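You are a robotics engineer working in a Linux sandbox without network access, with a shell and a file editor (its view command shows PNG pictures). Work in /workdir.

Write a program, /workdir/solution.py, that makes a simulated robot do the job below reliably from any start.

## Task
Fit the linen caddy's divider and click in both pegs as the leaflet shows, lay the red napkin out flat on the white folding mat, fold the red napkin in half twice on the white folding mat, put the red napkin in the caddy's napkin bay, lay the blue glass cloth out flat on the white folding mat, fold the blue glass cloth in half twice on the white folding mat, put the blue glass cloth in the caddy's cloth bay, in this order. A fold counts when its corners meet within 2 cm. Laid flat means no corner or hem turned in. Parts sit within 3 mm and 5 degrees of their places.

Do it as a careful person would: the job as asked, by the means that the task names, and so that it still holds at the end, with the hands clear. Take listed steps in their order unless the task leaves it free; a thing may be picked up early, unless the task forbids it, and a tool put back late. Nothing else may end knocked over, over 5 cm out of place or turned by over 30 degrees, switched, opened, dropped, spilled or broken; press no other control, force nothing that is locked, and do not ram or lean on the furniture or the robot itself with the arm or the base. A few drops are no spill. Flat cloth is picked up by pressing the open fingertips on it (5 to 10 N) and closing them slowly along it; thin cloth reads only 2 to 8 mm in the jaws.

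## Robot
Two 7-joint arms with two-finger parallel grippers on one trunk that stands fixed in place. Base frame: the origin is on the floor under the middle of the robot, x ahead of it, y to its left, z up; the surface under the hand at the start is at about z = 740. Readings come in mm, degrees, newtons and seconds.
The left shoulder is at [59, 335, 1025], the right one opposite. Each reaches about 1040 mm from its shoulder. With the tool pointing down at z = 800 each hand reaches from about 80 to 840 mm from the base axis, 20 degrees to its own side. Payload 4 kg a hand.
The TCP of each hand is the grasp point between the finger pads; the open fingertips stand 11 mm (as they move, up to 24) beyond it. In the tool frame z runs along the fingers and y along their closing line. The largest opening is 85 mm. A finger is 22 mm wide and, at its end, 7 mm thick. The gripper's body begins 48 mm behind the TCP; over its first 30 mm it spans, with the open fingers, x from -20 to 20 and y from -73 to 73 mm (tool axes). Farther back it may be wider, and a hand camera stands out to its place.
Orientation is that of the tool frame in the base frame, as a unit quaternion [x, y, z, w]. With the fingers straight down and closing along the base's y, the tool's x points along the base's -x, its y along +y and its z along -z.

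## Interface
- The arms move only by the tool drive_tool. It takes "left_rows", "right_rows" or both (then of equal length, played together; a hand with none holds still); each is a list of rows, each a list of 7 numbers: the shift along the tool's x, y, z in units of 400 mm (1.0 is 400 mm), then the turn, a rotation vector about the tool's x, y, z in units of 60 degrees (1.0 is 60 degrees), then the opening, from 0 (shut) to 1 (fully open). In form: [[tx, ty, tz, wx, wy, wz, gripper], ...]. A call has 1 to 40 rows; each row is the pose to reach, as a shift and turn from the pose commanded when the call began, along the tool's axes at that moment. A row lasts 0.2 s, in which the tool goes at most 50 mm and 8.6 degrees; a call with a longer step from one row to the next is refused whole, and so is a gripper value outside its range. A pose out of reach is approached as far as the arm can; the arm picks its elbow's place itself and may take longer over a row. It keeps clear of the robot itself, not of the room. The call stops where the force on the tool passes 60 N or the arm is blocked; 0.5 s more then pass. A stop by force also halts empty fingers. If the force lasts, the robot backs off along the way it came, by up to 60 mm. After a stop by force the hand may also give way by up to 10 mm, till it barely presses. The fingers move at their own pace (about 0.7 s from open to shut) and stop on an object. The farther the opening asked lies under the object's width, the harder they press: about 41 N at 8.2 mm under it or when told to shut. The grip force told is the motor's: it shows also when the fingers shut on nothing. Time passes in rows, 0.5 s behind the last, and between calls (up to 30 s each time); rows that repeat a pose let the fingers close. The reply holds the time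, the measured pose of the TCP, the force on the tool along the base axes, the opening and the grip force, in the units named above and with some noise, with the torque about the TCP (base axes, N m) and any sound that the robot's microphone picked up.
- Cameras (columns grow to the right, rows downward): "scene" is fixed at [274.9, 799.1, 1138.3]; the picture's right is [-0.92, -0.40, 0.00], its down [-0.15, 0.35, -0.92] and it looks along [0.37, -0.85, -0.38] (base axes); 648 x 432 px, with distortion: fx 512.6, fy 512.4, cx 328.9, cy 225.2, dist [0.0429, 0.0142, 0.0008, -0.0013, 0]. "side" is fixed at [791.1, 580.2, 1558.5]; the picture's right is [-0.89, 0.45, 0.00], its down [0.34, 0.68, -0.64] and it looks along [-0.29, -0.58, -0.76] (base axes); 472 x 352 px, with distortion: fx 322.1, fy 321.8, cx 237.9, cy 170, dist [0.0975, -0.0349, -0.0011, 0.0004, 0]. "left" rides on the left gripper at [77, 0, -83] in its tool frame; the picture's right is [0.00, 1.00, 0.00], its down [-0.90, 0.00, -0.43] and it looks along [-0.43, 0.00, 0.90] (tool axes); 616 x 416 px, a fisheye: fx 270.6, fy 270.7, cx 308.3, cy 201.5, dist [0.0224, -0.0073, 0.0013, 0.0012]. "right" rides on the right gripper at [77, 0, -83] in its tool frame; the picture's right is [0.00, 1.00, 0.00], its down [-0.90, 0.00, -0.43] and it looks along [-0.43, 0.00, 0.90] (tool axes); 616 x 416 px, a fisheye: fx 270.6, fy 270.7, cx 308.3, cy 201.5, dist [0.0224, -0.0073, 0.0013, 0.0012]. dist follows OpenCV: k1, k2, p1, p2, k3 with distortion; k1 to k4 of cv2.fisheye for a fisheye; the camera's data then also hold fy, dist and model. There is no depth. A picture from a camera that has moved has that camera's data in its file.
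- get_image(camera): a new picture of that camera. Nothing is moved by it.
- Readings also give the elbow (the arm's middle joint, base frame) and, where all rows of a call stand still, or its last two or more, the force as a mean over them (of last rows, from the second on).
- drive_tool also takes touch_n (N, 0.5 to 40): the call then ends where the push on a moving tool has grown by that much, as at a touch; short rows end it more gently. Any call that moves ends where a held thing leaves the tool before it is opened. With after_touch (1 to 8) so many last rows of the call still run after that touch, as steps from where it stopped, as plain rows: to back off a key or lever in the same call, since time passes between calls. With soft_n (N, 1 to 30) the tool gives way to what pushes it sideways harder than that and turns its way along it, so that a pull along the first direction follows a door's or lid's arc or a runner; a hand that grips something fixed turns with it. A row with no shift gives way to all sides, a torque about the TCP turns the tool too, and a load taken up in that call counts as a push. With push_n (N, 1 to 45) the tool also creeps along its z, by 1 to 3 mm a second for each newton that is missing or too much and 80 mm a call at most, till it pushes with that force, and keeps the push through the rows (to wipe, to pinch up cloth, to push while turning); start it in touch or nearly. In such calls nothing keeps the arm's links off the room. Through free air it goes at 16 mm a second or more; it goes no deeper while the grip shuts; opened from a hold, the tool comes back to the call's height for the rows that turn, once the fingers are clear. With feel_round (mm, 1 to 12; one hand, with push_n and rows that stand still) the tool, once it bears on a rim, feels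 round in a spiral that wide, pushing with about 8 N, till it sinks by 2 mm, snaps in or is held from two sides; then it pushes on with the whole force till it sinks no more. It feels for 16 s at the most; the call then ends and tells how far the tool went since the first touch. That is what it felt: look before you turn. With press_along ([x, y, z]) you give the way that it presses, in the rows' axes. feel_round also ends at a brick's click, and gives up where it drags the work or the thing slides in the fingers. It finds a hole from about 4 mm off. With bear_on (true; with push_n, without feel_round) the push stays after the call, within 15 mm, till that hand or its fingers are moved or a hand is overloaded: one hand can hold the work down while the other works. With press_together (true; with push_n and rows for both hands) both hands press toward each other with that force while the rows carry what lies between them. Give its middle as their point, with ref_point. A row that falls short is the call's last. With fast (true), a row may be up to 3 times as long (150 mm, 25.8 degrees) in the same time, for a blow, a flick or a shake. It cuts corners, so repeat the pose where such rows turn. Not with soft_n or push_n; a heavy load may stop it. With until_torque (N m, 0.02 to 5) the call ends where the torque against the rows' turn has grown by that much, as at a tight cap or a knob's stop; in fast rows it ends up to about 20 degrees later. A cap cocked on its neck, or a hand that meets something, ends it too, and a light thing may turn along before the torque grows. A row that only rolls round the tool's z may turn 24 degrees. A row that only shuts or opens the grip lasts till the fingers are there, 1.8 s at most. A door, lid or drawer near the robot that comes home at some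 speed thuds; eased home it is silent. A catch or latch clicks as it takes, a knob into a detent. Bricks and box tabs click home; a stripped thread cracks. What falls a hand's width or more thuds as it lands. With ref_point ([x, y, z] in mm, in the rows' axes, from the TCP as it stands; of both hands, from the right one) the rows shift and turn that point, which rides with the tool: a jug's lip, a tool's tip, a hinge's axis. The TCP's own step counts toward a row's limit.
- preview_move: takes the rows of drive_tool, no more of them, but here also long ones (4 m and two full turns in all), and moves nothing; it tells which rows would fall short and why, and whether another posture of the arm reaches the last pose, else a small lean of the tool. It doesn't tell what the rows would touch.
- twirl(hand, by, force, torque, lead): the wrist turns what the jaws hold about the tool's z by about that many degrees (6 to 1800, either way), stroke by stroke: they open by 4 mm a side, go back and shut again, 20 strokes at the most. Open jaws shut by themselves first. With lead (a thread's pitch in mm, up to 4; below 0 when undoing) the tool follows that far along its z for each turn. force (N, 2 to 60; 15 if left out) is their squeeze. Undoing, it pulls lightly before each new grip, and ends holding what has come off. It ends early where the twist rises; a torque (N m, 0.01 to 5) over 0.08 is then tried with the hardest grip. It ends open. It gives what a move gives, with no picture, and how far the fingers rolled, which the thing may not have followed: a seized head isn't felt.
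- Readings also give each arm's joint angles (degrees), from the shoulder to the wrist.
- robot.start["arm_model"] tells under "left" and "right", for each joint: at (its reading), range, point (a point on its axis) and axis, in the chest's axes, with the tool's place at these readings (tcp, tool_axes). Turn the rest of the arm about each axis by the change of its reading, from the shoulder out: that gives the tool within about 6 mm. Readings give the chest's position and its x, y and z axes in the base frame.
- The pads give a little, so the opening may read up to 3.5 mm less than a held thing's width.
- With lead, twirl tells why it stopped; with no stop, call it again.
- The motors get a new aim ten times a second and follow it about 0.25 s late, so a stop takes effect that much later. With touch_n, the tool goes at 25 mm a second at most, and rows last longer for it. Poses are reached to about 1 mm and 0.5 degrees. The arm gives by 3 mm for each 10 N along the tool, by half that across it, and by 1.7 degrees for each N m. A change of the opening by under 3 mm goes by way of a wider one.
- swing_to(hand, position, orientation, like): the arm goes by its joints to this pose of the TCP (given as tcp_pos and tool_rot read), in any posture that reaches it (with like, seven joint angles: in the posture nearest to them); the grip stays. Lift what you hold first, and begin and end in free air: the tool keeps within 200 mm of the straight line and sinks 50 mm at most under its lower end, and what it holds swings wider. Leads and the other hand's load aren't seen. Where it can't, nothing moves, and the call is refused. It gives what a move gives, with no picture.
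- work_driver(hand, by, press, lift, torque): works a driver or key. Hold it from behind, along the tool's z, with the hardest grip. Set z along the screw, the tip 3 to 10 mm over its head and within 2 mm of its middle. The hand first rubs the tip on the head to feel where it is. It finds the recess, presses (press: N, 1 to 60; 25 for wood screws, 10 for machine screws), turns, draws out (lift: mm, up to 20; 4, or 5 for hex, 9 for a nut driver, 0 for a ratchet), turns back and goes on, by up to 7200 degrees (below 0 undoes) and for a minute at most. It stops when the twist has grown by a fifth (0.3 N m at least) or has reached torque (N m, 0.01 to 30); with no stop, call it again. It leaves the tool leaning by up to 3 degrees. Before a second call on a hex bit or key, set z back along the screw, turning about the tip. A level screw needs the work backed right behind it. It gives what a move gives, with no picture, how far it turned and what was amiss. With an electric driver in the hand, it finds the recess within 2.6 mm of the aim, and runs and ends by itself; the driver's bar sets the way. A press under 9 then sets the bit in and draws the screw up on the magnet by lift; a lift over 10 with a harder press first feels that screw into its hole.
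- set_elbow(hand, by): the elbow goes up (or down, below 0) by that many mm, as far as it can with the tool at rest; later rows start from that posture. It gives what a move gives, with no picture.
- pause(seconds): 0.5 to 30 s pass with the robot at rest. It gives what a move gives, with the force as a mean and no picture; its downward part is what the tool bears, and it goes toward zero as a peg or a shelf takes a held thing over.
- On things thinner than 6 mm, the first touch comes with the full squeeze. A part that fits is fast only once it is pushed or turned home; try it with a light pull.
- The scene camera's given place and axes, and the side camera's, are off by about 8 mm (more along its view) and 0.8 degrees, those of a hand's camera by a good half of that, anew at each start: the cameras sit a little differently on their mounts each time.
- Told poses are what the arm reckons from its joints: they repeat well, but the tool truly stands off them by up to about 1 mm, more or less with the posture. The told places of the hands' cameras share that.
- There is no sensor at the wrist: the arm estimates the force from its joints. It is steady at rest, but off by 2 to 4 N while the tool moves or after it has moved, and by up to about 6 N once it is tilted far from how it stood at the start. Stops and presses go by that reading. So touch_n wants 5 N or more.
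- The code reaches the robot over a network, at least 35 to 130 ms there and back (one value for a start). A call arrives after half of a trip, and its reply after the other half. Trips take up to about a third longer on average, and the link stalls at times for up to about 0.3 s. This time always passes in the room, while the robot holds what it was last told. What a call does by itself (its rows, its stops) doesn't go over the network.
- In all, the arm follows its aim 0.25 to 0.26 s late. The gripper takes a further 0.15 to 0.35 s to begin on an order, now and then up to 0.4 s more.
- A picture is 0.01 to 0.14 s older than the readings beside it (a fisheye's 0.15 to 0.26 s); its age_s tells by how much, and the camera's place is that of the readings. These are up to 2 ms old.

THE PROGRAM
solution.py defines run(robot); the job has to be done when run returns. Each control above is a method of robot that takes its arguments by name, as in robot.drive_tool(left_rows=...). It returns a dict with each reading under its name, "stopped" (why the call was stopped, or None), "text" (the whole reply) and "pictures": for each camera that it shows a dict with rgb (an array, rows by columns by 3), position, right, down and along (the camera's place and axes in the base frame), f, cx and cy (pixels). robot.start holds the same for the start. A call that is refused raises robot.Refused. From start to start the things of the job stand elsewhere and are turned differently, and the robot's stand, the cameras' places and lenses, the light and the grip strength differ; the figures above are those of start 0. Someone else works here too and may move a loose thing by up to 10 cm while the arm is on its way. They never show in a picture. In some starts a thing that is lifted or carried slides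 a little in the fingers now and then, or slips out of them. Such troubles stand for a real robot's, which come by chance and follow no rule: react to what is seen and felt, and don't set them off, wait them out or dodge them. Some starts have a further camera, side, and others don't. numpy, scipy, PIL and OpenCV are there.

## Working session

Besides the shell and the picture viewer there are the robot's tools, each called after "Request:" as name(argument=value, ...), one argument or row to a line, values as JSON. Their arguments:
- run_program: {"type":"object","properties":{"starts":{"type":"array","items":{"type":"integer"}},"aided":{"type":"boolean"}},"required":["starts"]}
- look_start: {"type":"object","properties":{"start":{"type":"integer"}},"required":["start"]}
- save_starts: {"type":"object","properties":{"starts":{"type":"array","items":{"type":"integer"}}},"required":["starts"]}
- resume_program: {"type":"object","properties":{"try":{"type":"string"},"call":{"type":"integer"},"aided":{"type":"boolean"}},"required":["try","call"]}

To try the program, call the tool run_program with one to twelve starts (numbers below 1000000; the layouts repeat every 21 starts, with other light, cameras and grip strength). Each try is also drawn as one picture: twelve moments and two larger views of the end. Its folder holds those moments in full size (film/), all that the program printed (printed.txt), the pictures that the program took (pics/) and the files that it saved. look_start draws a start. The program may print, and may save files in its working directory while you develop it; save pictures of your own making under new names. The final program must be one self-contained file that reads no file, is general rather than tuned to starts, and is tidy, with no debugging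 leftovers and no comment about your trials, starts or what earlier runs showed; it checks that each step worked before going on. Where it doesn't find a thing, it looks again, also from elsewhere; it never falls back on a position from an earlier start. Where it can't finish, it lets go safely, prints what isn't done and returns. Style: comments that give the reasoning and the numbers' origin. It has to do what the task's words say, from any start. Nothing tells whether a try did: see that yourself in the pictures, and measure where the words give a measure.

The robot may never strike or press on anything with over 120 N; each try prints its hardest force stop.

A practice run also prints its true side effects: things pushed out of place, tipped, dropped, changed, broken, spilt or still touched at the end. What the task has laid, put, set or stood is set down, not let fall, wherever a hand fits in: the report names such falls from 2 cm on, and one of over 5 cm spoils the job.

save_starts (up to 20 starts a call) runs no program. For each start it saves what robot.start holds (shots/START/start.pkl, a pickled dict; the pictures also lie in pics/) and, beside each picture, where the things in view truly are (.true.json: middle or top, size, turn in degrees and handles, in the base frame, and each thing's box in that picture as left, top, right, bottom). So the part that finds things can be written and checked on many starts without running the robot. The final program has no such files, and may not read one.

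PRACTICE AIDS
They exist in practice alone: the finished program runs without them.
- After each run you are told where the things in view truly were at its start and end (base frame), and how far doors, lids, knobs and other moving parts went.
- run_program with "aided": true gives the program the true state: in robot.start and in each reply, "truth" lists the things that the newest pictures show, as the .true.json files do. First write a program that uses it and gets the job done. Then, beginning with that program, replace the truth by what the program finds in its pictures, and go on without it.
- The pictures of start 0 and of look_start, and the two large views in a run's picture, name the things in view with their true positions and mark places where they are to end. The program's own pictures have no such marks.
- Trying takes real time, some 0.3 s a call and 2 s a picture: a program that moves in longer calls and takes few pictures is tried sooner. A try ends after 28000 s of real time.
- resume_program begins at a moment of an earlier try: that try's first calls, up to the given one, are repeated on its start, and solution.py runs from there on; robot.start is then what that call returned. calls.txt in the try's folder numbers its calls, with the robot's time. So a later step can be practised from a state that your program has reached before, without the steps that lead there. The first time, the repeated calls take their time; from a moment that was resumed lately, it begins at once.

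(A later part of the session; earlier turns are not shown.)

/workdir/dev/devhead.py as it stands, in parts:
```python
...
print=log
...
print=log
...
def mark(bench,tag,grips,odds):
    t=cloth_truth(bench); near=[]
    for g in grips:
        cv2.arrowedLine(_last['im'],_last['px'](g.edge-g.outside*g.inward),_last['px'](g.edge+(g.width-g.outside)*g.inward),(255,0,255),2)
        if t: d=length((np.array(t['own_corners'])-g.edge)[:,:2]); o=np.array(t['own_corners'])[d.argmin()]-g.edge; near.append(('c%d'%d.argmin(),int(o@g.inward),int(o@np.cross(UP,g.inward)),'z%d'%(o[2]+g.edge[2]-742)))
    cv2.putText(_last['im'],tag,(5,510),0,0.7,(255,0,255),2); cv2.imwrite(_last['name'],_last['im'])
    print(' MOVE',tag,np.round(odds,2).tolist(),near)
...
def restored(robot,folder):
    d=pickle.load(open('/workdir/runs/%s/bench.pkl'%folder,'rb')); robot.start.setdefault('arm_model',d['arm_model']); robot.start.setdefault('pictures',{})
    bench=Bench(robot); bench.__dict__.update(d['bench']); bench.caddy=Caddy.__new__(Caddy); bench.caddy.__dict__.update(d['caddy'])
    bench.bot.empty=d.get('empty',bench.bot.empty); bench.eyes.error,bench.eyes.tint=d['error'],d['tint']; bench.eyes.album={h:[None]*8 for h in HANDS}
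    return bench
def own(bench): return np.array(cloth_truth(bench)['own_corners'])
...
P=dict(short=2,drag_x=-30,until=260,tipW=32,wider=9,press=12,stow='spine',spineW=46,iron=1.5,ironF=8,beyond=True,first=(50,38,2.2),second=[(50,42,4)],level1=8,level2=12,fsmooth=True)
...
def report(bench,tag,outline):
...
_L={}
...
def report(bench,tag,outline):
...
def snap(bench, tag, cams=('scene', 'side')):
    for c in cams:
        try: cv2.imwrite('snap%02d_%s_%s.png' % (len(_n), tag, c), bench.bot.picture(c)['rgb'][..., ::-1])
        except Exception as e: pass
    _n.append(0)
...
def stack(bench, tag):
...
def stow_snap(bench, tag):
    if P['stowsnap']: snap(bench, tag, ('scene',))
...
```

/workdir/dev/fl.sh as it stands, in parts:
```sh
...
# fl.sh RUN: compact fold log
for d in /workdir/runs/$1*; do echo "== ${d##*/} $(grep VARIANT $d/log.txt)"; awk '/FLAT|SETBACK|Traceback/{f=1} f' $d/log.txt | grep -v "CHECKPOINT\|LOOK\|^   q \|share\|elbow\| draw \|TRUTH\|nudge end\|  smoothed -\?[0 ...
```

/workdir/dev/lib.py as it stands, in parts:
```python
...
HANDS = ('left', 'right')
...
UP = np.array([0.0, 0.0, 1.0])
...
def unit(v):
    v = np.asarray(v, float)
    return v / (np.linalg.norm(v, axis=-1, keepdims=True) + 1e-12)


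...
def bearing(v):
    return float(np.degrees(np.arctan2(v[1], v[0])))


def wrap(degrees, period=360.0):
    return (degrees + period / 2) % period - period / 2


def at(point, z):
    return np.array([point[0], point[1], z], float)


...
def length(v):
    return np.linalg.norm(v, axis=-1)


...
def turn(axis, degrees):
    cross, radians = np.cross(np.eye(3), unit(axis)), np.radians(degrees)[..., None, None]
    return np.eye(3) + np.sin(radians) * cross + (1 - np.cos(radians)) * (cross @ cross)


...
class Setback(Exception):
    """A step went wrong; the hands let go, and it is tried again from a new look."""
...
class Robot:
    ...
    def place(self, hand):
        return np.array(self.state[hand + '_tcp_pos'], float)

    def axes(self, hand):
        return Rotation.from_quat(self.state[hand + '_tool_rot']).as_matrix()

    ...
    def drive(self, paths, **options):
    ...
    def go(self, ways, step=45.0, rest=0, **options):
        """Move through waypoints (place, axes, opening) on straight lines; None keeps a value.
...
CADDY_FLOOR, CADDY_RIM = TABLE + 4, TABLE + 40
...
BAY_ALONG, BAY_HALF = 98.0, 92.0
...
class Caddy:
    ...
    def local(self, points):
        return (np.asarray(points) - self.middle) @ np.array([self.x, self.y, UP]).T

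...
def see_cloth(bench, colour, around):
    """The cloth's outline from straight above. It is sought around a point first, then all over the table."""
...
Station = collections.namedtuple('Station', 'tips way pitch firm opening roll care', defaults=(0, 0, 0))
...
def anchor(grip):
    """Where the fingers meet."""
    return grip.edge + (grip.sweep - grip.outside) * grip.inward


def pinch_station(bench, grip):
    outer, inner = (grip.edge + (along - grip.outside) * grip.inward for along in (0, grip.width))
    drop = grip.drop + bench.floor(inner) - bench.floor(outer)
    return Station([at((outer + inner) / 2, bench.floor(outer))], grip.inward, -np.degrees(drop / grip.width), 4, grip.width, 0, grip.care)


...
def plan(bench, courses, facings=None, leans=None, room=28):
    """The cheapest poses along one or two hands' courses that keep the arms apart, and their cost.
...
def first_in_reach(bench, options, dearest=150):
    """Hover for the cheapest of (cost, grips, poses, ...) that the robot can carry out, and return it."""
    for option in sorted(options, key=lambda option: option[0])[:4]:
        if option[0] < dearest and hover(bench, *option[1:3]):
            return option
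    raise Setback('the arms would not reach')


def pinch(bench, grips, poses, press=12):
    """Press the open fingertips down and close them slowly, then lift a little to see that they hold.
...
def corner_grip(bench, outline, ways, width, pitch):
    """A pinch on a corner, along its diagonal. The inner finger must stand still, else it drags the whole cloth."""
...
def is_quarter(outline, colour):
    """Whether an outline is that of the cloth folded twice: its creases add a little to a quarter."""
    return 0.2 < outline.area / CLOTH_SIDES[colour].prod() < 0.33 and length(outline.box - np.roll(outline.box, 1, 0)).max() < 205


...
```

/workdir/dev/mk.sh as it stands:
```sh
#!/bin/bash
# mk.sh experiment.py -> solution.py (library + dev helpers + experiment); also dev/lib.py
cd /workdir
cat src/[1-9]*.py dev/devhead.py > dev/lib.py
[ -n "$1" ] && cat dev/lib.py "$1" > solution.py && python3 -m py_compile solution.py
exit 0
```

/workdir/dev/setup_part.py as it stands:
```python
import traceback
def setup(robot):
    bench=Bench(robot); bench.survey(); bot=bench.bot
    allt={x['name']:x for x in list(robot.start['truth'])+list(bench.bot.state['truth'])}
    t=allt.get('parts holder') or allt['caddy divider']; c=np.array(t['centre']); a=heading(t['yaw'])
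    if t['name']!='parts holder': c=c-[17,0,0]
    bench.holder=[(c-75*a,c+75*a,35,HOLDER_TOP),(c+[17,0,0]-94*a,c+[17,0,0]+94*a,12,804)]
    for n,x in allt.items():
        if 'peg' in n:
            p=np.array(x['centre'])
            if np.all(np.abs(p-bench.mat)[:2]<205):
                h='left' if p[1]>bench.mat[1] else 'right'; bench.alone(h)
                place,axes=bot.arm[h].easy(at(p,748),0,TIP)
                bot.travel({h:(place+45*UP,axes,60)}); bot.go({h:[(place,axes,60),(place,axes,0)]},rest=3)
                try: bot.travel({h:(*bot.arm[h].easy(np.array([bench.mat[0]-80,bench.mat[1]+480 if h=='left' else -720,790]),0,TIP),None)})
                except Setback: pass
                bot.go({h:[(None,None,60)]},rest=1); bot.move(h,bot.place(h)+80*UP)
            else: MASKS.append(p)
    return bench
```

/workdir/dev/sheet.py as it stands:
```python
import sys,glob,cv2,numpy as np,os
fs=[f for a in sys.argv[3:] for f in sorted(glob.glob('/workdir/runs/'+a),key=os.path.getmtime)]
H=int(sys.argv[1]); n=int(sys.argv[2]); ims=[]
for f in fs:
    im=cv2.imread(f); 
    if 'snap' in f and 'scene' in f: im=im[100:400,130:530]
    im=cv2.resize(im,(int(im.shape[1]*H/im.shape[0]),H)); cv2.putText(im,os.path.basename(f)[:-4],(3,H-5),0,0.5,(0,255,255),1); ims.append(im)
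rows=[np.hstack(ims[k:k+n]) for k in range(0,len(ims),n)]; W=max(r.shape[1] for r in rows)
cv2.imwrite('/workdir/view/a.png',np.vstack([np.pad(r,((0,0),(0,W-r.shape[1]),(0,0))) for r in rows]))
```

```bash
cd /workdir; echo; for d in runs/080* runs/078* runs/079*; do echo "== ${d##*/} $(grep VARIANT $d/log.txt)"; grep "TWICE t\|hanging t\|free t\|IN BAY" $d/log.txt | grep -v CHECK | sed 's/sides \[[^]]*\] //; s/SPREAD //; s/, /,/g; s/^ *//; s/xy [0-9]* 3d/3d/' | grep -B1 -A1 "^hanging" | cut -c1-100; done; ls runs/080_start3801 | tr '\n' ' '
```

```text
is in reach'. real time = 4x sim with 4 parallel.

== 080_start3801 VARIANT stow
TWICE t=360 3d 28 L2-4 [[10,-6],[16,13],[-6,-3]] z [1,0,5,13] top 23
hanging t391 3d 36 L2-4 [[3,-9],[8,-25],[17,-26]] z [60,49,49,78]
free t399 3d 31 L2-4 [[17,1],[31,-2],[7,-16]] z [6,5,10,15]
== 080_start3825 VARIANT stow_crease
TWICE t=418 3d 29 L2-4 [[-15,25],[-10,16],[4,5]] z [1,3,1,10] top 26
hanging t467 3d 45 L2-4 [[-5,-12],[-9,-2],[-37,-7]] z [46,61,59,70]
free t474 3d 30 L2-4 [[-21,1],[-14,7],[-21,20]] z [5,6,2,14]
== 080_start3851 VARIANT stow_crease
TWICE t=382 3d 28 L2-4 [[6,11],[3,18],[-17,5]] z [1,1,17,15] top 24
hanging t412 3d 55 L2-4 [[5,5],[20,23],[31,21]] z [33,41,40,73]
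free t419 3d 42 L2-4 [[-8,27],[-4,27],[-35,20]] z [4,3,14,14]
== 080_start3865 VARIANT stow
TWICE t=547 3d 22 L2-4 [[-4,1],[11,12],[0,-5]] z [1,0,12,15] top 24
hanging t581 3d 47 L2-4 [[4,13],[13,24],[26,33]] z [54,52,47,76]
free t589 3d 25 L2-4 [[-1,7],[-1,20],[-17,1]] z [4,3,9,14]
== 080_start3899 VARIANT stow
TWICE t=476 3d 21 L2-4 [[-5,4],[1,6],[-6,14]] z [1,4,14,15] top 24
hanging t508 3d 46 L2-4 [[9,-27],[10,-45],[11,-30]] z [40,41,46,41]
free t516 3d 31 L2-4 [[7,-2],[20,-15],[12,1]] z [3,5,21,13]
== 080_start3925 VARIANT stow_crease
== 080_start3931 VARIANT stow_crease
== 080_start3955 VARIANT stow
TWICE t=401 3d 201 L2-4 [[8,10],[12,5],[-152,-111]] z [1,3,2,1] top 30
hanging t436 3d 203 L2-4 [[34,40],[17,26],[0,-10]] z [47,33,35,227]
free t444 3d 194 L2-4 [[41,-35],[39,-26],[-134,-113]] z [5,22,10,14]
== 080_start3979 VARIANT stow
TWICE t=415 3d 18 L2-4 [[0,8],[1,4],[10,11]] z [1,3,9,11] top 24
hanging t446 3d 27 L2-4 [[13,-8],[-3,-23],[0,-26]] z [44,39,54,50]
free t455 3d 18 L2-4 [[-1,0],[8,-14],[13,-11]] z [11,20,12,15]
== 080_start4003 VARIANT stow_crease
TWICE t=487 3d 23 L2-4 [[7,-3],[7,9],[-8,-6]] z [1,1,1,11] top 27
hanging t521 3d 23 L2-4 [[4,-4],[-5,-14],[-11,-15]] z [50,50,42,63]
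free t528 3d 35 L2-4 [[0,29],[15,32],[-6,30]] z [3,3,3,12]
== 080_start4027 VARIANT stow_crease
TWICE t=455 3d 79 L2-4 [[4,7],[10,5],[-48,-49]] z [1,11,18,15] top 20
hanging t520 3d 80 L2-4 [[6,-45],[24,-38],[-2,-64]] z [40,53,68,88]
free t527 3d 90 L2-4 [[-13,57],[-32,84],[-37,72]] z [3,17,10,5]
== 080_start4037 VARIANT stow
== 078_start3594 
hanging t467 3d 36 L2-4 [[2,-7],[6,-33],[20,-5]] z [41,44,54,59]
free t475 3d 37 L2-4 [[-4,0],[8,-17],[-18,6]] z [3,10,20,6]
== 079_start3594 
hanging t469 3d 49 L2-4 [[-16,-17],[4,-27],[29,-6]] z [42,47,58,62]
free t477 3d 48 L2-4 [[-3,-23],[-5,-36],[-9,-2]] z [3,26,35,8]
behind268.jpg bench.pkl calls.txt film film.png log.txt look01.jpg look01.pkl look02.jpg look02.pkl look03.jpg look03.pkl look04.jpg look04.pkl look05.jpg look05.pkl look06.jpg look06.pkl look07.jpg look07.pkl look08.jpg look08.pkl look09.jpg look09.pkl look10.jpg look10.pkl look11.jpg look11.pkl look12.jpg look12.pkl look13.jpg look13.pkl look14.jpg look14.pkl look15.jpg look15.pkl look16.jpg look16.pkl pics printed.txt solution.py 
```

```bash
cd /workdir; grep -l "push [lr]" runs/07*/log.txt | tr '\n' ' '; for d in runs/076* runs/077*; do echo "== ${d##*/}"; awk '/laid t.*SPREAD/{f=1} f' $d/log.txt | grep "SPREAD" | grep -v " draw \| push \|^ *hanging\|^ *down\|STOWED" | sed 's/sides \[[^]]*\] //; s/SPREAD //; s/, /,/g; s/^ *//; s/xy [0-9]* 3d/3d/; s/ z \[.*//; s/ t=*[0-9]* 3d//; s/L2-4 //; s/[][]\{2\}//g; s/\],\[/ /g' | tr '\n' '|' | cut -c1-420; echo; done
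```

```text
runs/077_start3594/log.txt runs/077_start3616/log.txt runs/077_start3638/log.txt runs/077_start3662/log.txt runs/077_start3707/log.txt == 076_start3297

== 076_start3319

== 076_start3342
laid 36 -8,7 0,-6 -23,-22|TWICE 36 -8,7 0,-6 -23,-22|IRONED2 36 -10,7 0,-5 -24,-21|TWICE 36 -10,7 0,-5 -24,-21|STROKED 43 7,19 32,28 10,32|TWICE 211 7,8 19,-84 -173,-103|smoothed 213 8,9 19,-84 -173,-103|TWICE 213 8,9 19,-84 -173,-103|drawn 214 11,13 20,-80 -170,-102|TWICE 214 11,13 20,-80 -170,-102|free 153 21,-5 66,-12 -62,-95|INCH150 153 21,-5 66,-12 -62,-95|INCH92 173 16,-13 75,-9 -71,-102|

== 076_start3364
laid 39 -1,-1 -17,-34 -9,-31|TWICE 39 -1,-1 -17,-34 -9,-31|STROKED 35 -6,-3 -2,-19 -2,15|TWICE 35 -6,-3 -2,-19 -2,15|IRONED2 37 -5,-3 -1,-18 -4,17|TWICE 37 -5,-3 -1,-18 -4,17|STROKED12 35 -5,-5 12,-10 5,23|TWICE 35 -5,-5 12,-10 5,23|TWICE 21 -4,-5 15,-11 13,4|free 32 2,-1 6,-11 -6,15|INCH150 33 3,-1 6,-12 -4,15|INCH92 27 3,-2 9,-9 2,14|

== 076_start3386

== 076_start3410
laid 34 -1,-3 -18,-17 -16,-27|TWICE 34 -1,-3 -18,-17 -16,-27|IRONED2 32 -2,-5 -17,-18 -17,-25|TWICE 32 -2,-5 -17,-18 -17,-25|STROKED 12 -2,-3 1,-4 3,-8|TWICE 12 -2,-3 1,-4 3,-8|smoothed 21 -2,-3 3,0 -2,17|TWICE 21 -2,-3 3,0 -2,17|TWICE 15 -2,-3 3,-5 0,9|drawn 17 -2,-3 5,-3 6,8|TWICE 17 -2,-3 5,-3 6,8|free 30 7,-9 -2,-7 -16,10|INCH150 30 7,-9 -2,-7 -16,10|INCH92 30 7,-9 -2,-7 -16,10|

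== 076_start3433
laid 34 -5,2 -23,-25 -23,-23|TWICE 34 -5,2 -23,-25 -23,-23|IRONED2 34 -5,1 -23,-25 -29,-1|TWICE 34 -5,1 -23,-25 -29,-1|STROKED 25 -5,2 -9,-10 -6,15|TWICE 25 -5,2 -9,-10 -6,15|smoothed 24 -5,3 -5,-7 -6,16|TWICE 24 -5,3 -5,-7 -6,16|TWICE 22 -1,-4 -3,-17 -2,5|drawn 21 -1,-3 0,-16 3,4|TWICE 21 -1,-3 0,-16 3,4|free 52 -2,2 13,-47 11,-23|INCH150 52 -2,2 13,-47 11,-23|INCH92 52 -2,2 13,-47 11,-23|

== 076_start3455

== 076_start3478

== 076_start3500

== 076_start3523

== 076_start3545

== 077_start3549

== 077_start3571

== 077_start3594
laid 36 -6,7 -8,-12 -19,-27|TWICE 36 -6,7 -8,-12 -19,-27|STROKED 17 -4,11 9,6 -5,14|TWICE 17 -4,11 9,6 -5,14|free 61 8,-13 -9,24 -36,29|IN BAY askew -1 61 8,-13 -9,24 -36,29|drawn 59 8,-12 -8,23 -38,24|

== 077_start3616
laid 42 -7,3 -2,-4 -27,-27|TWICE 42 -7,3 -2,-4 -27,-27|STROKED 20 -6,6 7,5 -8,10|TWICE 75 -5,1 24,-41 30,-65|drawn 84 2,6 30,-37 33,-72|TWICE 84 2,6 30,-37 33,-72|free 86 4,45 33,26 48,-29|IN BAY askew -3 86 1,45 31,28 50,-26|drawn 75 3,39 30,18 37,-28|

== 077_start3638
laid 31 -10,0 -5,-2 -28,-14|TWICE 31 -10,0 -5,-2 -28,-14|STROKED 31 -5,6 1,18 -26,16|TWICE 31 -5,6 1,18 -27,16|TWICE 28 -5,6 3,15 -24,14|TWICE 26 -5,6 4,12 -22,11|drawn 25 -4,6 9,13 -16,14|TWICE 25 -4,6 9,13 -16,14|free 48 -5,1 10,-3 -31,22|IN BAY askew 6 48 -5,0 10,-2 -33,18|drawn 50 -5,0 5,-10 -38,15|

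== 077_start3662
laid 45 -7,-3 -14,-17 -33,-30|TWICE 45 -7,-3 -14,-17 -33,-30|STROKED 27 -6,-3 -9,-4 -25,-2|TWICE 27 -6,-3 -9,-4 -25,-2|drawn 25 -5,-3 -1,-4 -21,1|TWICE 25 -5,-3 -1,-4 -21,1|free 23 -2,-9 3,-7 -18,-6|IN BAY askew -1 23 -2,-9 3,-7 -18,-6|drawn 23 -2,-6 3,-4 -17,-7|

== 077_start3685

== 077_start3707
laid 38 -11,7 -24,4 -26,-24|TWICE 38 -11,7 -24,4 -26,-24|STROKED 19 -7,13 12,10 -1,8|TWICE 43 -6,10 11,9 8,42|TWICE 27 -5,4 17,-8 14,16|free 41 4,14 23,17 30,28|IN BAY askew -6 41 5,13 25,14 33,25|drawn 37 7,8 28,8 37,3|

== 077_start3730

== 077_start3752
laid 44 -12,-3 -15,-6 -37,-22|TWICE 44 -12,-3 -15,-6 -37,-22|STROKED 24 -7,1 -5,3 -2,23|

== 077_start3775

== 077_start3797
laid 43 -11,2 -16,-9 -27,-28|TWICE 43 -11,2 -16,-9 -27,-28|STROKED 28 -3,9 8,6 -2,22|TWICE 174 -9,3 -8,-82 -76,-155|
```

```bash
cd /workdir; for d in runs/080*; do echo "== ${d##*/}"; awk '/laid t.*SPREAD/{f=1} f' $d/log.txt | grep "SPREAD" | grep -v " draw \| push \|^ *hanging\|^ *down\|STOWED" | sed 's/sides \[[^]]*\] //; s/SPREAD //; s/, /,/g; s/^ *//; s/xy [0-9]* 3d/3d/; s/ z \[.*//; s/ t=*[0-9]* 3d//; s/L2-4 //; s/[][]\{2\}//g; s/\],\[/ /g' | tr '\n' '|' | cut -c1-230; echo; done; ls runs/075_start3092/*.jpg | tail -30 | tr '\n' ' '
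```

```text
== 080_start3801
laid 38 -1,5 -5,4 -22,-26|TWICE 38 -1,5 -5,4 -22,-26|TWICE 29 4,11 4,25 -20,9|TWICE 40 6,11 4,40 -17,26|TWICE 28 10,-6 16,13 -6,-3|free 31 17,1 31,-2 7,-16|IN BAY askew -4 31 17,0 31,-4 6,-16|SETTLED 58 29,1 55,16 35,18|

== 080_start3825
laid 34 -11,14 -11,2 -26,-12|TWICE 34 -11,14 -11,2 -26,-12|TWICE 30 -14,22 -10,8 -13,27|TWICE 37 -13,26 -10,18 -8,36|TWICE 29 -14,25 -10,17 1,13|TWICE 29 -15,25 -10,16 4,5|free 30 -21,1 -14,7 -21,20|IN BAY askew 18 30 -20,7 -11,11

== 080_start3851
laid 41 -3,5 -8,-8 -18,-31|TWICE 41 -3,5 -8,-8 -18,-31|TWICE 23 2,7 7,9 -8,-8|TWICE 25 6,11 11,18 -9,5|TWICE 28 6,11 3,18 -17,5|free 42 -8,27 -4,27 -35,20|IN BAY askew -5 42 -6,28 -2,27 -33,23|SETTLED 39 -6,27 6,32 -28,25|

== 080_start3865
laid 44 -4,2 -12,1 -30,-31|TWICE 44 -4,2 -12,1 -30,-31|TWICE 43 -4,2 -3,6 -29,-28|TWICE 23 -4,1 8,12 -10,-2|drawn 22 -4,1 11,12 0,-5|TWICE 22 -4,1 11,12 0,-5|free 25 -1,7 -1,20 -17,1|IN BAY askew 7 25 0,7 1,20 -17,3|SETTLED 34 2,8

== 080_start3899
laid 39 -8,4 -31,-19 -21,-12|TWICE 39 -8,4 -31,-19 -21,-12|TWICE 33 -6,4 -10,8 -19,24|TWICE 35 -6,5 -7,13 -17,30|TWICE 25 -5,4 -9,2 -17,14|drawn 21 -5,4 1,6 -6,14|TWICE 21 -5,4 1,6 -6,14|free 31 7,-2 20,-15 12,1|IN BAY askew -5 31

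== 080_start3925

== 080_start3931

== 080_start3955
laid 196 -4,1 -18,-3 -157,-117|TWICE 196 -4,1 -18,-3 -157,-117|TWICE 204 4,8 5,10 -157,-114|TWICE 204 8,11 8,16 -152,-111|TWICE 201 8,10 12,5 -152,-111|free 194 41,-35 39,-26 -134,-113|IN BAY askew 6 194 44,-31 41,-22 -123,-125|SE

== 080_start3979
laid 33 -3,6 -14,-7 -5,-25|TWICE 33 -3,6 -14,-7 -5,-25|TWICE 15 -2,8 -5,3 8,3|TWICE 18 0,8 -2,6 7,13|drawn 18 0,8 1,4 10,11|TWICE 18 0,8 1,4 10,11|free 18 -1,0 8,-14 13,-11|

== 080_start4003
laid 45 1,-4 -23,-6 -22,-39|TWICE 45 1,-4 -23,-6 -22,-39|TWICE 14 2,-3 7,6 -5,3|TWICE 39 8,-2 17,24 13,36|TWICE 26 8,-2 16,21 0,6|TWICE 23 7,-3 7,9 -8,-6|free 35 0,29 15,32 -6,30|IN BAY askew 2 35 1,29 16,31 -5,30|SETTLED 71 4,27 

== 080_start4027
laid 29 -6,-3 1,-10 -7,-25|TWICE 29 -6,-3 1,-10 -7,-25|TWICE 138 3,6 14,-1 -93,-88|TWICE 79 5,8 19,4 -39,-49|TWICE 79 4,7 10,5 -48,-49|free 90 -13,57 -32,84 -37,72|IN BAY askew 7 90 -6,58 -22,87 -28,76|SETTLED 90 1,65 -12,88 -17,8

== 080_start4037
laid 47 3,-17 -1,-9 -20,-42|TWICE 46 3,-17 -1,-9 -19,-42|

runs/075_start3092/draw2761.jpg runs/075_start3092/draw2774.jpg runs/075_start3092/draw2787.jpg runs/075_start3092/draw2801.jpg runs/075_start3092/draw3474.jpg runs/075_start3092/draw3487.jpg runs/075_start3092/draw3499.jpg runs/075_start3092/draw3512.jpg runs/075_start3092/draw3527.jpg runs/075_start3092/draw4052.jpg runs/075_start3092/draw4065.jpg runs/075_start3092/draw4078.jpg runs/075_start3092/look01.jpg runs/075_start3092/look02.jpg runs/075_start3092/look03.jpg runs/075_start3092/look04.jpg runs/075_start3092/look05.jpg runs/075_start3092/look06.jpg runs/075_start3092/look07.jpg runs/075_start3092/look08.jpg runs/075_start3092/look09.jpg runs/075_start3092/look10.jpg runs/075_start3092/look11.jpg runs/075_start3092/look12.jpg runs/075_start3092/look13.jpg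 runs/075_start3092/look14.jpg runs/075_start3092/look15.jpg runs/075_start3092/look16.jpg runs/075_start3092/look17.jpg runs/075_start3092/look18.jpg 
```

```bash
cd /workdir; cat dev/e79.py; cat runs/079_start3594/log.txt | cut -c1-200 | head -20; sed -n '/^class Caddy/,/^def /p' src/40_find.py; grep -n "^[A-Z_]* *=" src/10_geometry.py src/40_find.py; cat dev/f16.py
```

```text
def run(robot):
    bench = restored(robot, '077_start3594'); colour = bench.colour = 'blue'
    outline = see_cloth(bench, colour, bench.mat)
    T = own(bench); d = T.mean(0) - outline.middle; x, y = bench.mat_axes.T[:2]
    ways = (np.sign(d @ y) * y, np.sign(d @ x) * x)
    _L.update(pairs={}, second=ways[0], first=ways[1], stack=list(min(itertools.permutations(range(4)), key=lambda p: np.abs(T[list(p), 2] - 742.5 - [1, 7, 14, 9]).sum())))
    stack(bench, 'start')
    try:
        ways = stow(bench, colour, outline, ways); stack(bench, 'free'); settle(bench, colour, ways); P['veer'] = 16; settle(bench, colour, ways)
    except Exception: print(traceback.format_exc())
LOOK 1 blue area 0.27 box [160.  147.6] whole False
  TRUTH  t=439 [[-131, 168, 14], [-139, 154, 9], [-125, 159, 1], [-136, 155, 7]] open 0.27 top 24 d [16, 16, 13, 15, 16, 3]
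LOOK 2 blue area 0.26 box [158.5 146.1] whole True
  TRUTH  t=442 [[-131, 168, 14], [-139, 154, 9], [-125, 159, 1], [-136, 155, 7]] open 0.27 top 24 d [16, 16, 13, 15, 16, 3]
   start t442 SPREAD 3d 17 L2-4 [[-4, 11], [9, 6], [-5, 14]] z [1, 7, 14, 9]
  stow options [10, 19, 5, 15, 107, 107, 50, 40] hang 166
   elbow left 89 dt 2.2 [53, 46, 19, 85, -16, 57, -75]
   q hover {'l': [53, 46, 19, 85, -16, 57, -75], 'r': [-1, 20, 34, 103, -17, 52, 22]}
 MOVE stow [46] [('c2', 192, -15, 'z1')]
  pinched [('l', 'W46', 'lean0', 3.3)]  l:c1[2, -147, -19]
   hanging t469 SPREAD 3d 49 L2-4 [[-16, -17], [4, -27], [29, -6]] z [42, 47, 58, 62]
   down t474 SPREAD 3d 48 L2-4 [[-3, -23], [-5, -36], [-8, -2]] z [3, 26, 35, 8]
   free t477 SPREAD 3d 48 L2-4 [[-3, -23], [-5, -36], [-9, -2]] z [3, 26, 35, 8]
LOOK 3 blue area 0.29 box [152.5 168.4] whole True
  TRUTH  t=479 [[221, 301, 35], [217, 335, 8], [226, 337, 3], [223, 314, 26]] open 0.27 top 35 d [43, 10, 32, 15, 48, 28]
STOWED t=479 sides [139, 162, 142, 169] SPREAD xy 36 3d 48 L2-4 [[-3, -23], [-5, -36], [-9, -2]] z [3, 26, 35, 8] top 35 in bay [-75. -96.] [99. 65.]
CHECKPOINT STOWED t 479.3 real 122 cpu 3
   IN BAY askew -6 t479 SPREAD 3d 48 L2-4 [[0, -23], [-1, -36], [-9, -3]] z [3, 26, 35, 8]
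   stroke options [701, 708, 698, 632, 714, 634, 715, 633, 710, 644, 712, 652, 712, 664, 663, 677, 749, 682, 749] ['right']
  settle unreached
class Caddy:
    """The caddy's frame, from its red and blue socket. x runs from red to blue, y toward the sockets."""

    def __init__(self, red, blue):
        self.x = unit(at(blue - red, 0))
        self.y = np.cross(UP, self.x)
        self.middle = at((red + blue) / 2 - SOCKET_ASIDE * self.y, CADDY_FLOOR)

    def socket(self, colour):
        return at(self.middle + SOCKET_ASIDE * self.y + self.x * SOCKET_ALONG * (1 if colour == 'blue' else -1), CADDY_RIM)

    def bay(self, colour):
        """Napkins go beside the red socket and cloths beside the blue one, as the floor's lettering says."""
        return self.middle + self.x * BAY_ALONG * (1 if colour == 'blue' else -1)

    def local(self, points):
        return (np.asarray(points) - self.middle) @ np.array([self.x, self.y, UP]).T

    def shifted(self, shift):
        return Caddy(self.socket('red') + shift, self.socket('blue') + shift)

    def obstacles(self):
        corners = [self.middle + 194.5 * a * self.x + 97.5 * b * self.y for a, b in ((-1, -1), (1, -1), (1, 1), (-1, 1))]
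        return [(corners[k - 1], corners[k], 2, CADDY_RIM) for k in range(4)] + [
            (self.middle - 94 * self.y, self.middle + 94 * self.y, 3, CADDY_FLOOR + 50)] + [
            (self.socket(colour), self.socket(colour), 15, CADDY_RIM + 20) for colour in ('red', 'blue')]


def find_caddy(pictures, centre, half, pegged=()):
src/10_geometry.py:9:HANDS = ('left', 'right')
src/10_geometry.py:10:SIDE = {'left': 1, 'right': -1}
src/10_geometry.py:11:UP = np.array([0.0, 0.0, 1.0])
src/40_find.py:6:MAT_TOP = TABLE + 2
src/40_find.py:7:MAT_HALF = np.array([172.0, 175.0])
src/40_find.py:11:HOLDER_TOP = TABLE + 14
src/40_find.py:12:DIVIDER_OUTLINE = [(-94, -25), (94, -25), (94, 11), (30, 25), (-30, 25), (-94, 11)]
src/40_find.py:13:PEG_CIRCLES = np.array([(14, 11), (9, 11), (-6, 9), (-14, 4)], float)  # height and radius: cap, body, stem
src/40_find.py:14:ON_HOLDER = [(HOLDER_TOP + 25, 0, 0)]
src/40_find.py:16:ANY_LIE = [(MAT_TOP + 2, 0, 90), (CADDY_RIM + 2, 0, 90), (TABLE + 25, (-13, 13), 90), (TABLE + 22, 0, (45, 135)),
src/40_find.py:18:PEG_LYING = 82.0  # on the rims of its cap and body a peg lies 8 degrees off level
src/40_find.py:50:MAT_SHAPE = slab(MAT_HALF * [(-1, -1), (1, -1), (1, 1), (-1, 1)], 0, 30)
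src/40_find.py:51:DIVIDER_SHAPE = slab(DIVIDER_OUTLINE, 4, 12)
from fake import *
import time
for s in map(int,sys.argv[1:]):
    b,api=fake(s); print('start',s,b.mat[:2].round()); x,y=np.eye(3)[:2]
    lib.mark=lambda *a:0; lib.first_in_reach=lambda *a: (_ for _ in ()).throw(Setback('x'))
    for col in ('red','blue'):
        for o,ways in ((rect(b,-149,7,-160,-4),(-y,-x)),(rect(b,-149,7,-10,146),(y,-x))):
            try: lib.stow(b,col,o,ways)
            except Setback as e: pass
```

View /workdir/runs/079_start3594/film.png

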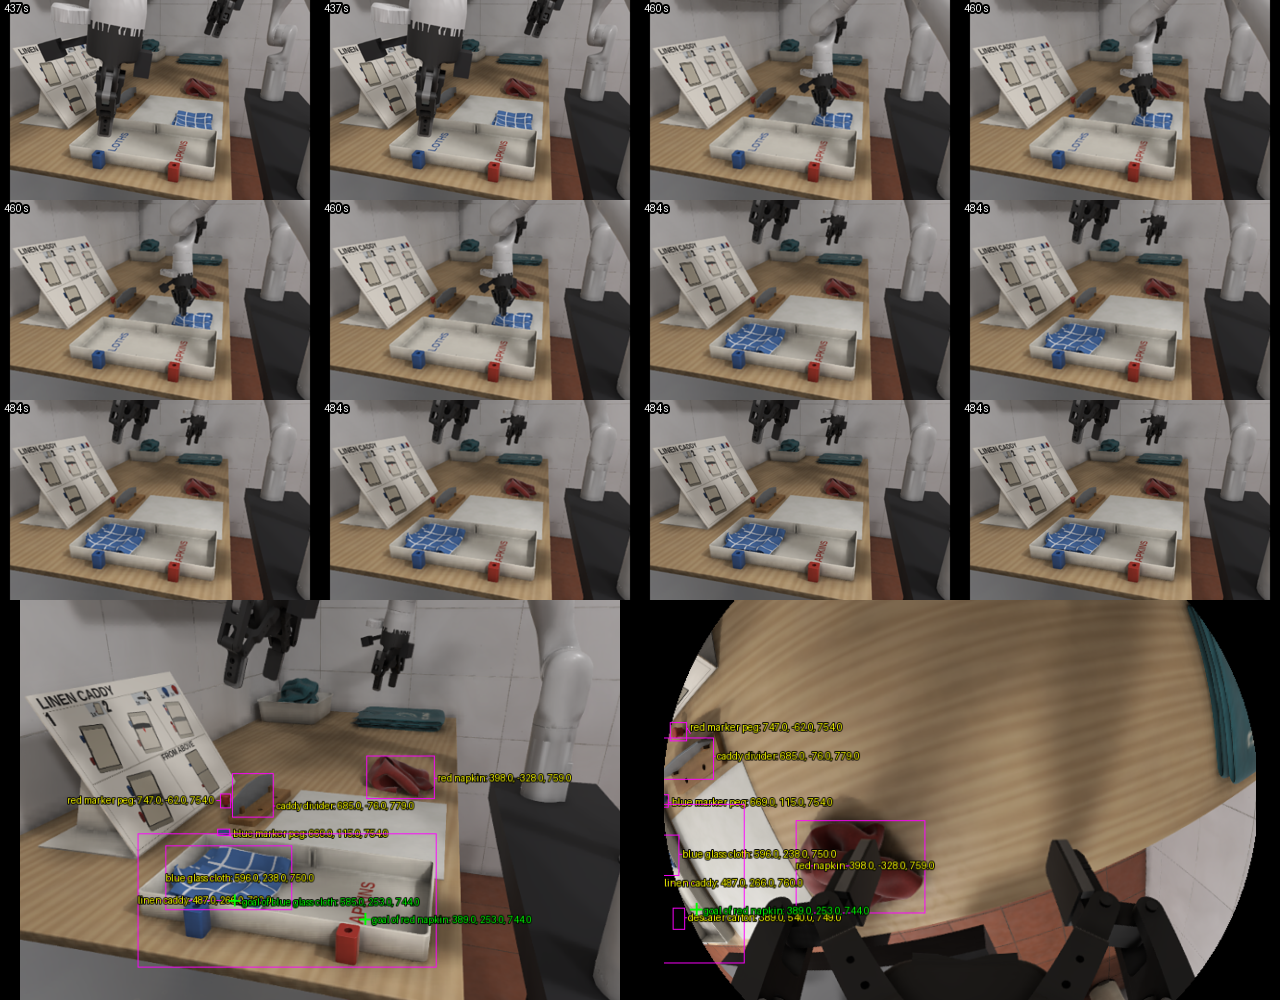

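```bash
cd /workdir; cp -r src src_v18; cp src/88_stow.py dev/stow_hang.py
cat > src/88_stow.py <<'EOF'


# ---------------------------------------------------------------- into the bay

def stowing_course(bench, colour, grip, reach, way):
    """Draw the folded cloth by its closed corner over the rim, and along `way`, a diagonal of the bay.

    It stays low, since a hanging cloth opens like a book. `reach` is its length beyond the fingertips.
    Returns the course and the degrees that the cloth has to turn."""
    level, entry = CADDY_RIM + 26, -np.sqrt(2) * BAY_HALF
    start, bay = at(anchor(grip), level), at(bench.caddy.bay(colour), level)
    # Dragged sideways, the cloth turns about a point three quarters of the way down its length.
    arm, gate = 0.75 * reach, bay + (entry - 35) * way
    pivot = start + (arm + 15) * grip.inward
    swing = wrap(bearing(pivot - gate) - bearing(grip.inward))
    backs = [turn(UP, share * swing) @ grip.inward for share in (0, 0.33, 0.67, 1)]
    bend = wrap(bearing(-way) - bearing(backs[-1]))
    course = [pinch_station(bench, grip)] + [Station([pivot - arm * back], back, -20, 0.29) for back in backs]
    course += [Station([gate + along * way], turn(UP, share * bend) @ backs[-1], -20, 0.29) for along, share in ((0, 0), (70, 0.6))]
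    # The trailing edges have to come clear of the walls that they slide over.
    end = entry + P['margin'] + reach
    return course + [Station([at(bay + along * way, CADDY_FLOOR + rise)], -way, -pitch, 0.6, opening) for along, rise, pitch, opening in (
        (end - 70, level - CADDY_FLOOR, 15, 0), (end, 40, 8, 0), (end, 13, 8, 16))], abs(swing) + 2 * abs(bend)


def stow(bench, colour, outline, ways):
    """Put the folded cloth in its bay. Returns the ways of its open corner there."""
    bot, caddy = bench.bot, bench.caddy
    grip = corner_grip(bench, outline, (-ways[0], -ways[1]), *P['cornergrip'])._replace(care=0.1)
    reach, options = ((outline.rim - anchor(grip)) @ grip.inward).max(), []
    for hand, facing, along in itertools.product(HANDS, (1, -1), (1, -1)):
        way = unit(caddy.y + along * caddy.x)
        course, turning = stowing_course(bench, colour, grip, reach, way)
        cost, poses = plan(bench, {hand: course}, {hand: (facing,)})
        options.append((cost + 0.2 * turning, {hand: grip}, poses, way))
    print('  stow options', [round(o[0]) for o in options], 'reach %.0f' % reach)  #DEV
    _, grips, poses, way = first_in_reach(bench, options, 200)
    mark(bench, 'stow', [grip], [grip.sweep])  #DEV
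    hand, = grips
    pinch(bench, grips, poses, 8)
    if P['stowsnap']:  #DEV
        for k in range(1, len(poses[hand]) - 1):  #DEV
            bot.go({hand: poses[hand][k:k + 1]}, step=20, rest=1); stack(bench, 'station%d' % k); snap(bench, 's%d' % k, ('scene',))  #DEV
        poses[hand][1:] = poses[hand][-1:]  #DEV
    bot.go({hand: poses[hand][1:]}, step=20, rest=2)
    swing = turn(UP, bearing(-way) - bearing(grip.inward)); _L['second'], _L['first'] = (swing @ each for each in ways)  #DEV
    stack(bench, 'down'); stow_snap(bench, 'down')  #DEV
    bot.drive({hand: [(bot.place(hand) - back * bot.axes(hand)[:, 2], bot.axes(hand), 16) for back in (0, 0.3, 0, 0.3, 4, 12, 24, 40, 70)]})
    return tuple(turn(UP, bearing(-way) - bearing(grip.inward)) @ each for each in ways)


def seen_in_bay(bench, colour):
    """The outline of the folded cloth in its bay. Its raised edges seem to lie up to 15 mm farther out than they do."""
    caddy = bench.caddy
    outline = see_cloth(bench, colour, caddy.bay(colour))
    report(bench, 'STOWED', outline)  #DEV
    if np.abs(caddy.local(outline.rim) - caddy.local(caddy.bay(colour)))[:, :2].max() > BAY_HALF + 15:
        raise Setback('it has not come down inside its bay')
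    if not is_quarter(outline, colour):
        raise Setback('it has come unfolded')
    return outline
EOF
cat >> dev/devhead.py <<'EOF'
P.update(margin=35)
EOF
cat > dev/e81.py <<'EOF'
def run(robot):
    bench = restored(robot, '077_start3594'); colour = bench.colour = 'blue'
    outline = see_cloth(bench, colour, bench.mat)
    T = own(bench); d = T.mean(0) - outline.middle; x, y = bench.mat_axes.T[:2]
    ways = (np.sign(d @ y) * y, np.sign(d @ x) * x)
    _L.update(pairs={}, second=ways[0], first=ways[1], stack=list(min(itertools.permutations(range(4)), key=lambda p: np.abs(T[list(p), 2] - 742.5 - [1, 7, 14, 9]).sum())))
    stack(bench, 'start'); P['stowsnap'] = True
    try:
        ways = stow(bench, colour, outline, ways); stack(bench, 'free'); seen_in_bay(bench, colour)
    except Exception: print(traceback.format_exc())
EOF
cat dev/setup_part.py dev/e81.py > dev/_e.py; dev/mk.sh dev/_e.py; cd dev; python3 f16.py 3 5 10 16 1; cat log.txt | tail -20
```

```text
start 3 [448. -35.]
  stow options [53, 46, 172, 251, 64, 44, 65, 72] reach 184
  stow options [153, 73, 176, 150, 156, 104, 208, 99] reach 184
  stow options [12, 50, 121, 181, 91, 85, 91, 184] reach 184
  stow options [23, 76, 31, 146, 128, 147, 102, 208] reach 184
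start 5 [ 548. -185.]
  stow options [45, 43, 279, 269, 51, 35, 57, 89] reach 184
  stow options [177, 138, 171, 169, 117, 75, 131, 116] reach 184
  stow options [21, 59, 246, 293, 79, 80, 81, 265] reach 184
  stow options [99, 154, 118, 206, 103, 115, 92, 289] reach 184
start 10 [598. -85.]
  stow options [44, 40, 126, 132, 79, 51, 84, 125] reach 184
  stow options [100, 78, 103, 127, 142, 105, 132, 162] reach 184
  stow options [28, 59, 104, 179, 122, 115, 124, 327] reach 184
  stow options [50, 97, 59, 230, 161, 168, 144, 361] reach 184
start 16 [447.  15.]
  stow options [53, 43, 112, 175, 79, 55, 80, 80] reach 184
  stow options [128, 69, 179, 138, 181, 136, 234, 109] reach 184
  stow options [12, 50, 69, 210, 104, 99, 104, 187] reach 184
  stow options [23, 75, 29, 150, 154, 187, 117, 215] reach 184
start 1 [ 398. -135.]
  stow options [53, 52, 325, 307, 43, 34, 43, 57] reach 184
  stow options [172, 79, 167, 118, 157, 75, 205, 83] reach 184
  stow options [12, 51, 330, 322, 48, 61, 48, 159] reach 184
  stow options [23, 75, 38, 107, 73, 99, 60, 180] reach 184
cat: log.txt: No such file or directory
```

Request:
resume_program(
  try="077_start3594",
  call=189,
  aided=true,
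)

```text
start 3594: the program ran to its end; ended at 482 s after 33 calls; force stops 0; side effects: none; picture: runs/081_start3594/film.png
truly, at the start (base frame, mm): caddy divider middle [685.0, -76.0, 779.0], turned -94.0 degrees; red marker peg middle [747.0, -62.0, 754.0], turned 161.0 degrees; blue marker peg middle [669.0, 115.0, 754.0], turned 66.0 degrees; red napkin middle [398.0, -328.0, 759.0], its own corners [[420.0, -340.0, 741.0], [323.0, -248.0, 741.0], [317.0, -292.0, 741.0], [392.0, -376.0, 741.0]], 25% lying open; white folding mat top [448.0, -35.0, 742.0], turned 90.0 degrees; caddy's napkin bay top [389.0, 253.0, 744.0], turned 90.0 degrees; blue glass cloth middle [541.0, -462.0, 762.0], its own corners [[471.0, -461.0, 743.0], [511.0, -524.0, 741.0], [593.0, -514.0, 741.0], [527.0, -440.0, 741.0]], 23% lying open; caddy's cloth bay top [585.0, 253.0, 744.0], turned 90.0 degrees; parts holder middle [668.0, -74.0, 754.0], turned -94.0 degrees; linen caddy middle [487.0, 266.0, 760.0], turned 0.0 degrees; leaflet middle [884.0, -2.0, 873.0], turned -89.0 degrees
truly, at the end (base frame, mm): caddy divider middle [685.0, -76.0, 779.0], turned -94.0 degrees; red marker peg middle [747.0, -62.0, 754.0], turned 161.0 degrees; blue marker peg middle [669.0, 115.0, 754.0], turned 66.0 degrees; red napkin middle [398.0, -328.0, 759.0], its own corners [[420.0, -340.0, 741.0], [323.0, -248.0, 741.0], [317.0, -292.0, 741.0], [392.0, -376.0, 741.0]], 25% lying open; white folding mat top [448.0, -35.0, 742.0], turned 90.0 degrees; caddy's napkin bay top [389.0, 253.0, 744.0], turned 90.0 degrees; blue glass cloth middle [586.0, 263.0, 755.0], its own corners [[489.0, 230.0, 765.0], [505.0, 215.0, 754.0], [496.0, 217.0, 750.0], [497.0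, 227.0, 757.0]], 21% lying open; caddy's cloth bay top [585.0, 253.0, 744.0], turned 90.0 degrees; linen caddy middle [487.0, 266.0, 760.0], turned 0.0 degrees; test strip case middle [514.0, 545.0, 748.0], turned 5.0 degrees; descaler carton middle [389.0, 540.0, 749.0], turned -4.0 degrees
truly, parts that move: brown mailer right inner wall turns from 90 (shut) to 0 (open) degrees: 0 at the start, 0 to 0 on the way, 0 at the end; brown mailer right wall top turns from 90 (shut) to 0 (open) degrees: 0 at the start, 0 to 0 on the way, 0 at the end; brown mailer right outer wall turns from 90 (shut) to 0 (open) degrees: -0 at the start, -0 to -0 on the way, -0 at the end; brown mailer right back ear turns from 90 (shut) to 0 (open) degrees: 0 at the start, 0 to 0 on the way, 0 at the end; brown mailer right lid wing turns from 90 (shut) to 0 (open) degrees: 0 at the start, 0 to 0 on the way, 0 at the end; brown mailer right front ear turns from 90 (shut) to 0 (open) degrees: -0 at the start, -0 to -0 on the way, -0 at the end
```

```bash
cd /workdir; cut -c1-170 runs/081*/log.txt; python3 dev/sheet.py 400 4 '081*/snap*.png'
```

```text
LOOK 1 blue area 0.27 box [160.  147.6] whole False
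  TRUTH  t=439 [[-131, 168, 14], [-139, 154, 9], [-125, 159, 1], [-136, 155, 7]] open 0.27 top 24 d [16, 16, 13, 15, 16, 3]
LOOK 2 blue area 0.26 box [158.5 147. ] whole True
  TRUTH  t=442 [[-131, 168, 14], [-139, 154, 9], [-125, 159, 1], [-136, 155, 7]] open 0.27 top 24 d [16, 16, 13, 15, 16, 3]
   start t442 SPREAD 3d 17 L2-4 [[-4, 11], [9, 6], [-5, 14]] z [1, 7, 14, 9]
  stow options [24, 68, 32, 157, 131, 152, 94, 244] reach 166
   q hover {'l': [52, 45, 18, 85, -15, 57, 104], 'r': [-1, 20, 34, 103, -16, 52, 22]}
 MOVE stow [46] [('c2', 192, -15, 'z1')]
  pinched [('l', 'W46', 'lean0', 3.5)]  l:c1[-2, 148, -22]
   station1 t463 SPREAD 3d 19 L2-4 [[-4, 8], [6, -1], [-11, 6]] z [1, 9, 15, 10]
   station2 t464 SPREAD 3d 19 L2-4 [[-5, 6], [8, 1], [-10, 4]] z [1, 9, 13, 9]
   station3 t466 SPREAD 3d 18 L2-4 [[-5, 5], [9, 1], [-8, 6]] z [1, 9, 14, 9]
   station4 t468 SPREAD 3d 19 L2-4 [[-5, 6], [9, 2], [-8, 8]] z [1, 8, 13, 8]
   station5 t469 SPREAD 3d 23 L2-4 [[1, 4], [21, 2], [0, 5]] z [1, 6, 9, 10]
   station6 t470 SPREAD 3d 19 L2-4 [[-1, -1], [8, 10], [-8, 0]] z [1, 4, 9, 13]
   station7 t472 SPREAD 3d 24 L2-4 [[8, 0], [11, 9], [-4, -9]] z [3, 9, 15, 9]
   station8 t474 SPREAD 3d 24 L2-4 [[9, 0], [11, 7], [-3, -9]] z [7, 14, 22, 11]
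   down t475 SPREAD 3d 24 L2-4 [[-1, -10], [7, -12], [-9, 2]] z [7, 15, 24, 12]
   free t478 SPREAD 3d 25 L2-4 [[-1, -10], [7, -13], [-9, 2]] z [8, 15, 23, 12]
LOOK 3 blue area 0.22 box [149.2 165.2] whole True
  TRUTH  t=482 [[40, 265, 23], [56, 250, 12], [47, 252, 8], [48, 262, 15]] open 0.21 top 34 d [24, 10, 12, 11, 21, 14]
STOWED t=482 sides [159, 187, 119, 140] SPREAD xy 22 3d 25 L2-4 [[1, 10], [-7, 13], [9, -2]] z [8, 15, 23, 12] top 34 in bay [-100.  -67.] [76. 83.]
CHECKPOINT STOWED t 481.7 real 103 cpu 4
```

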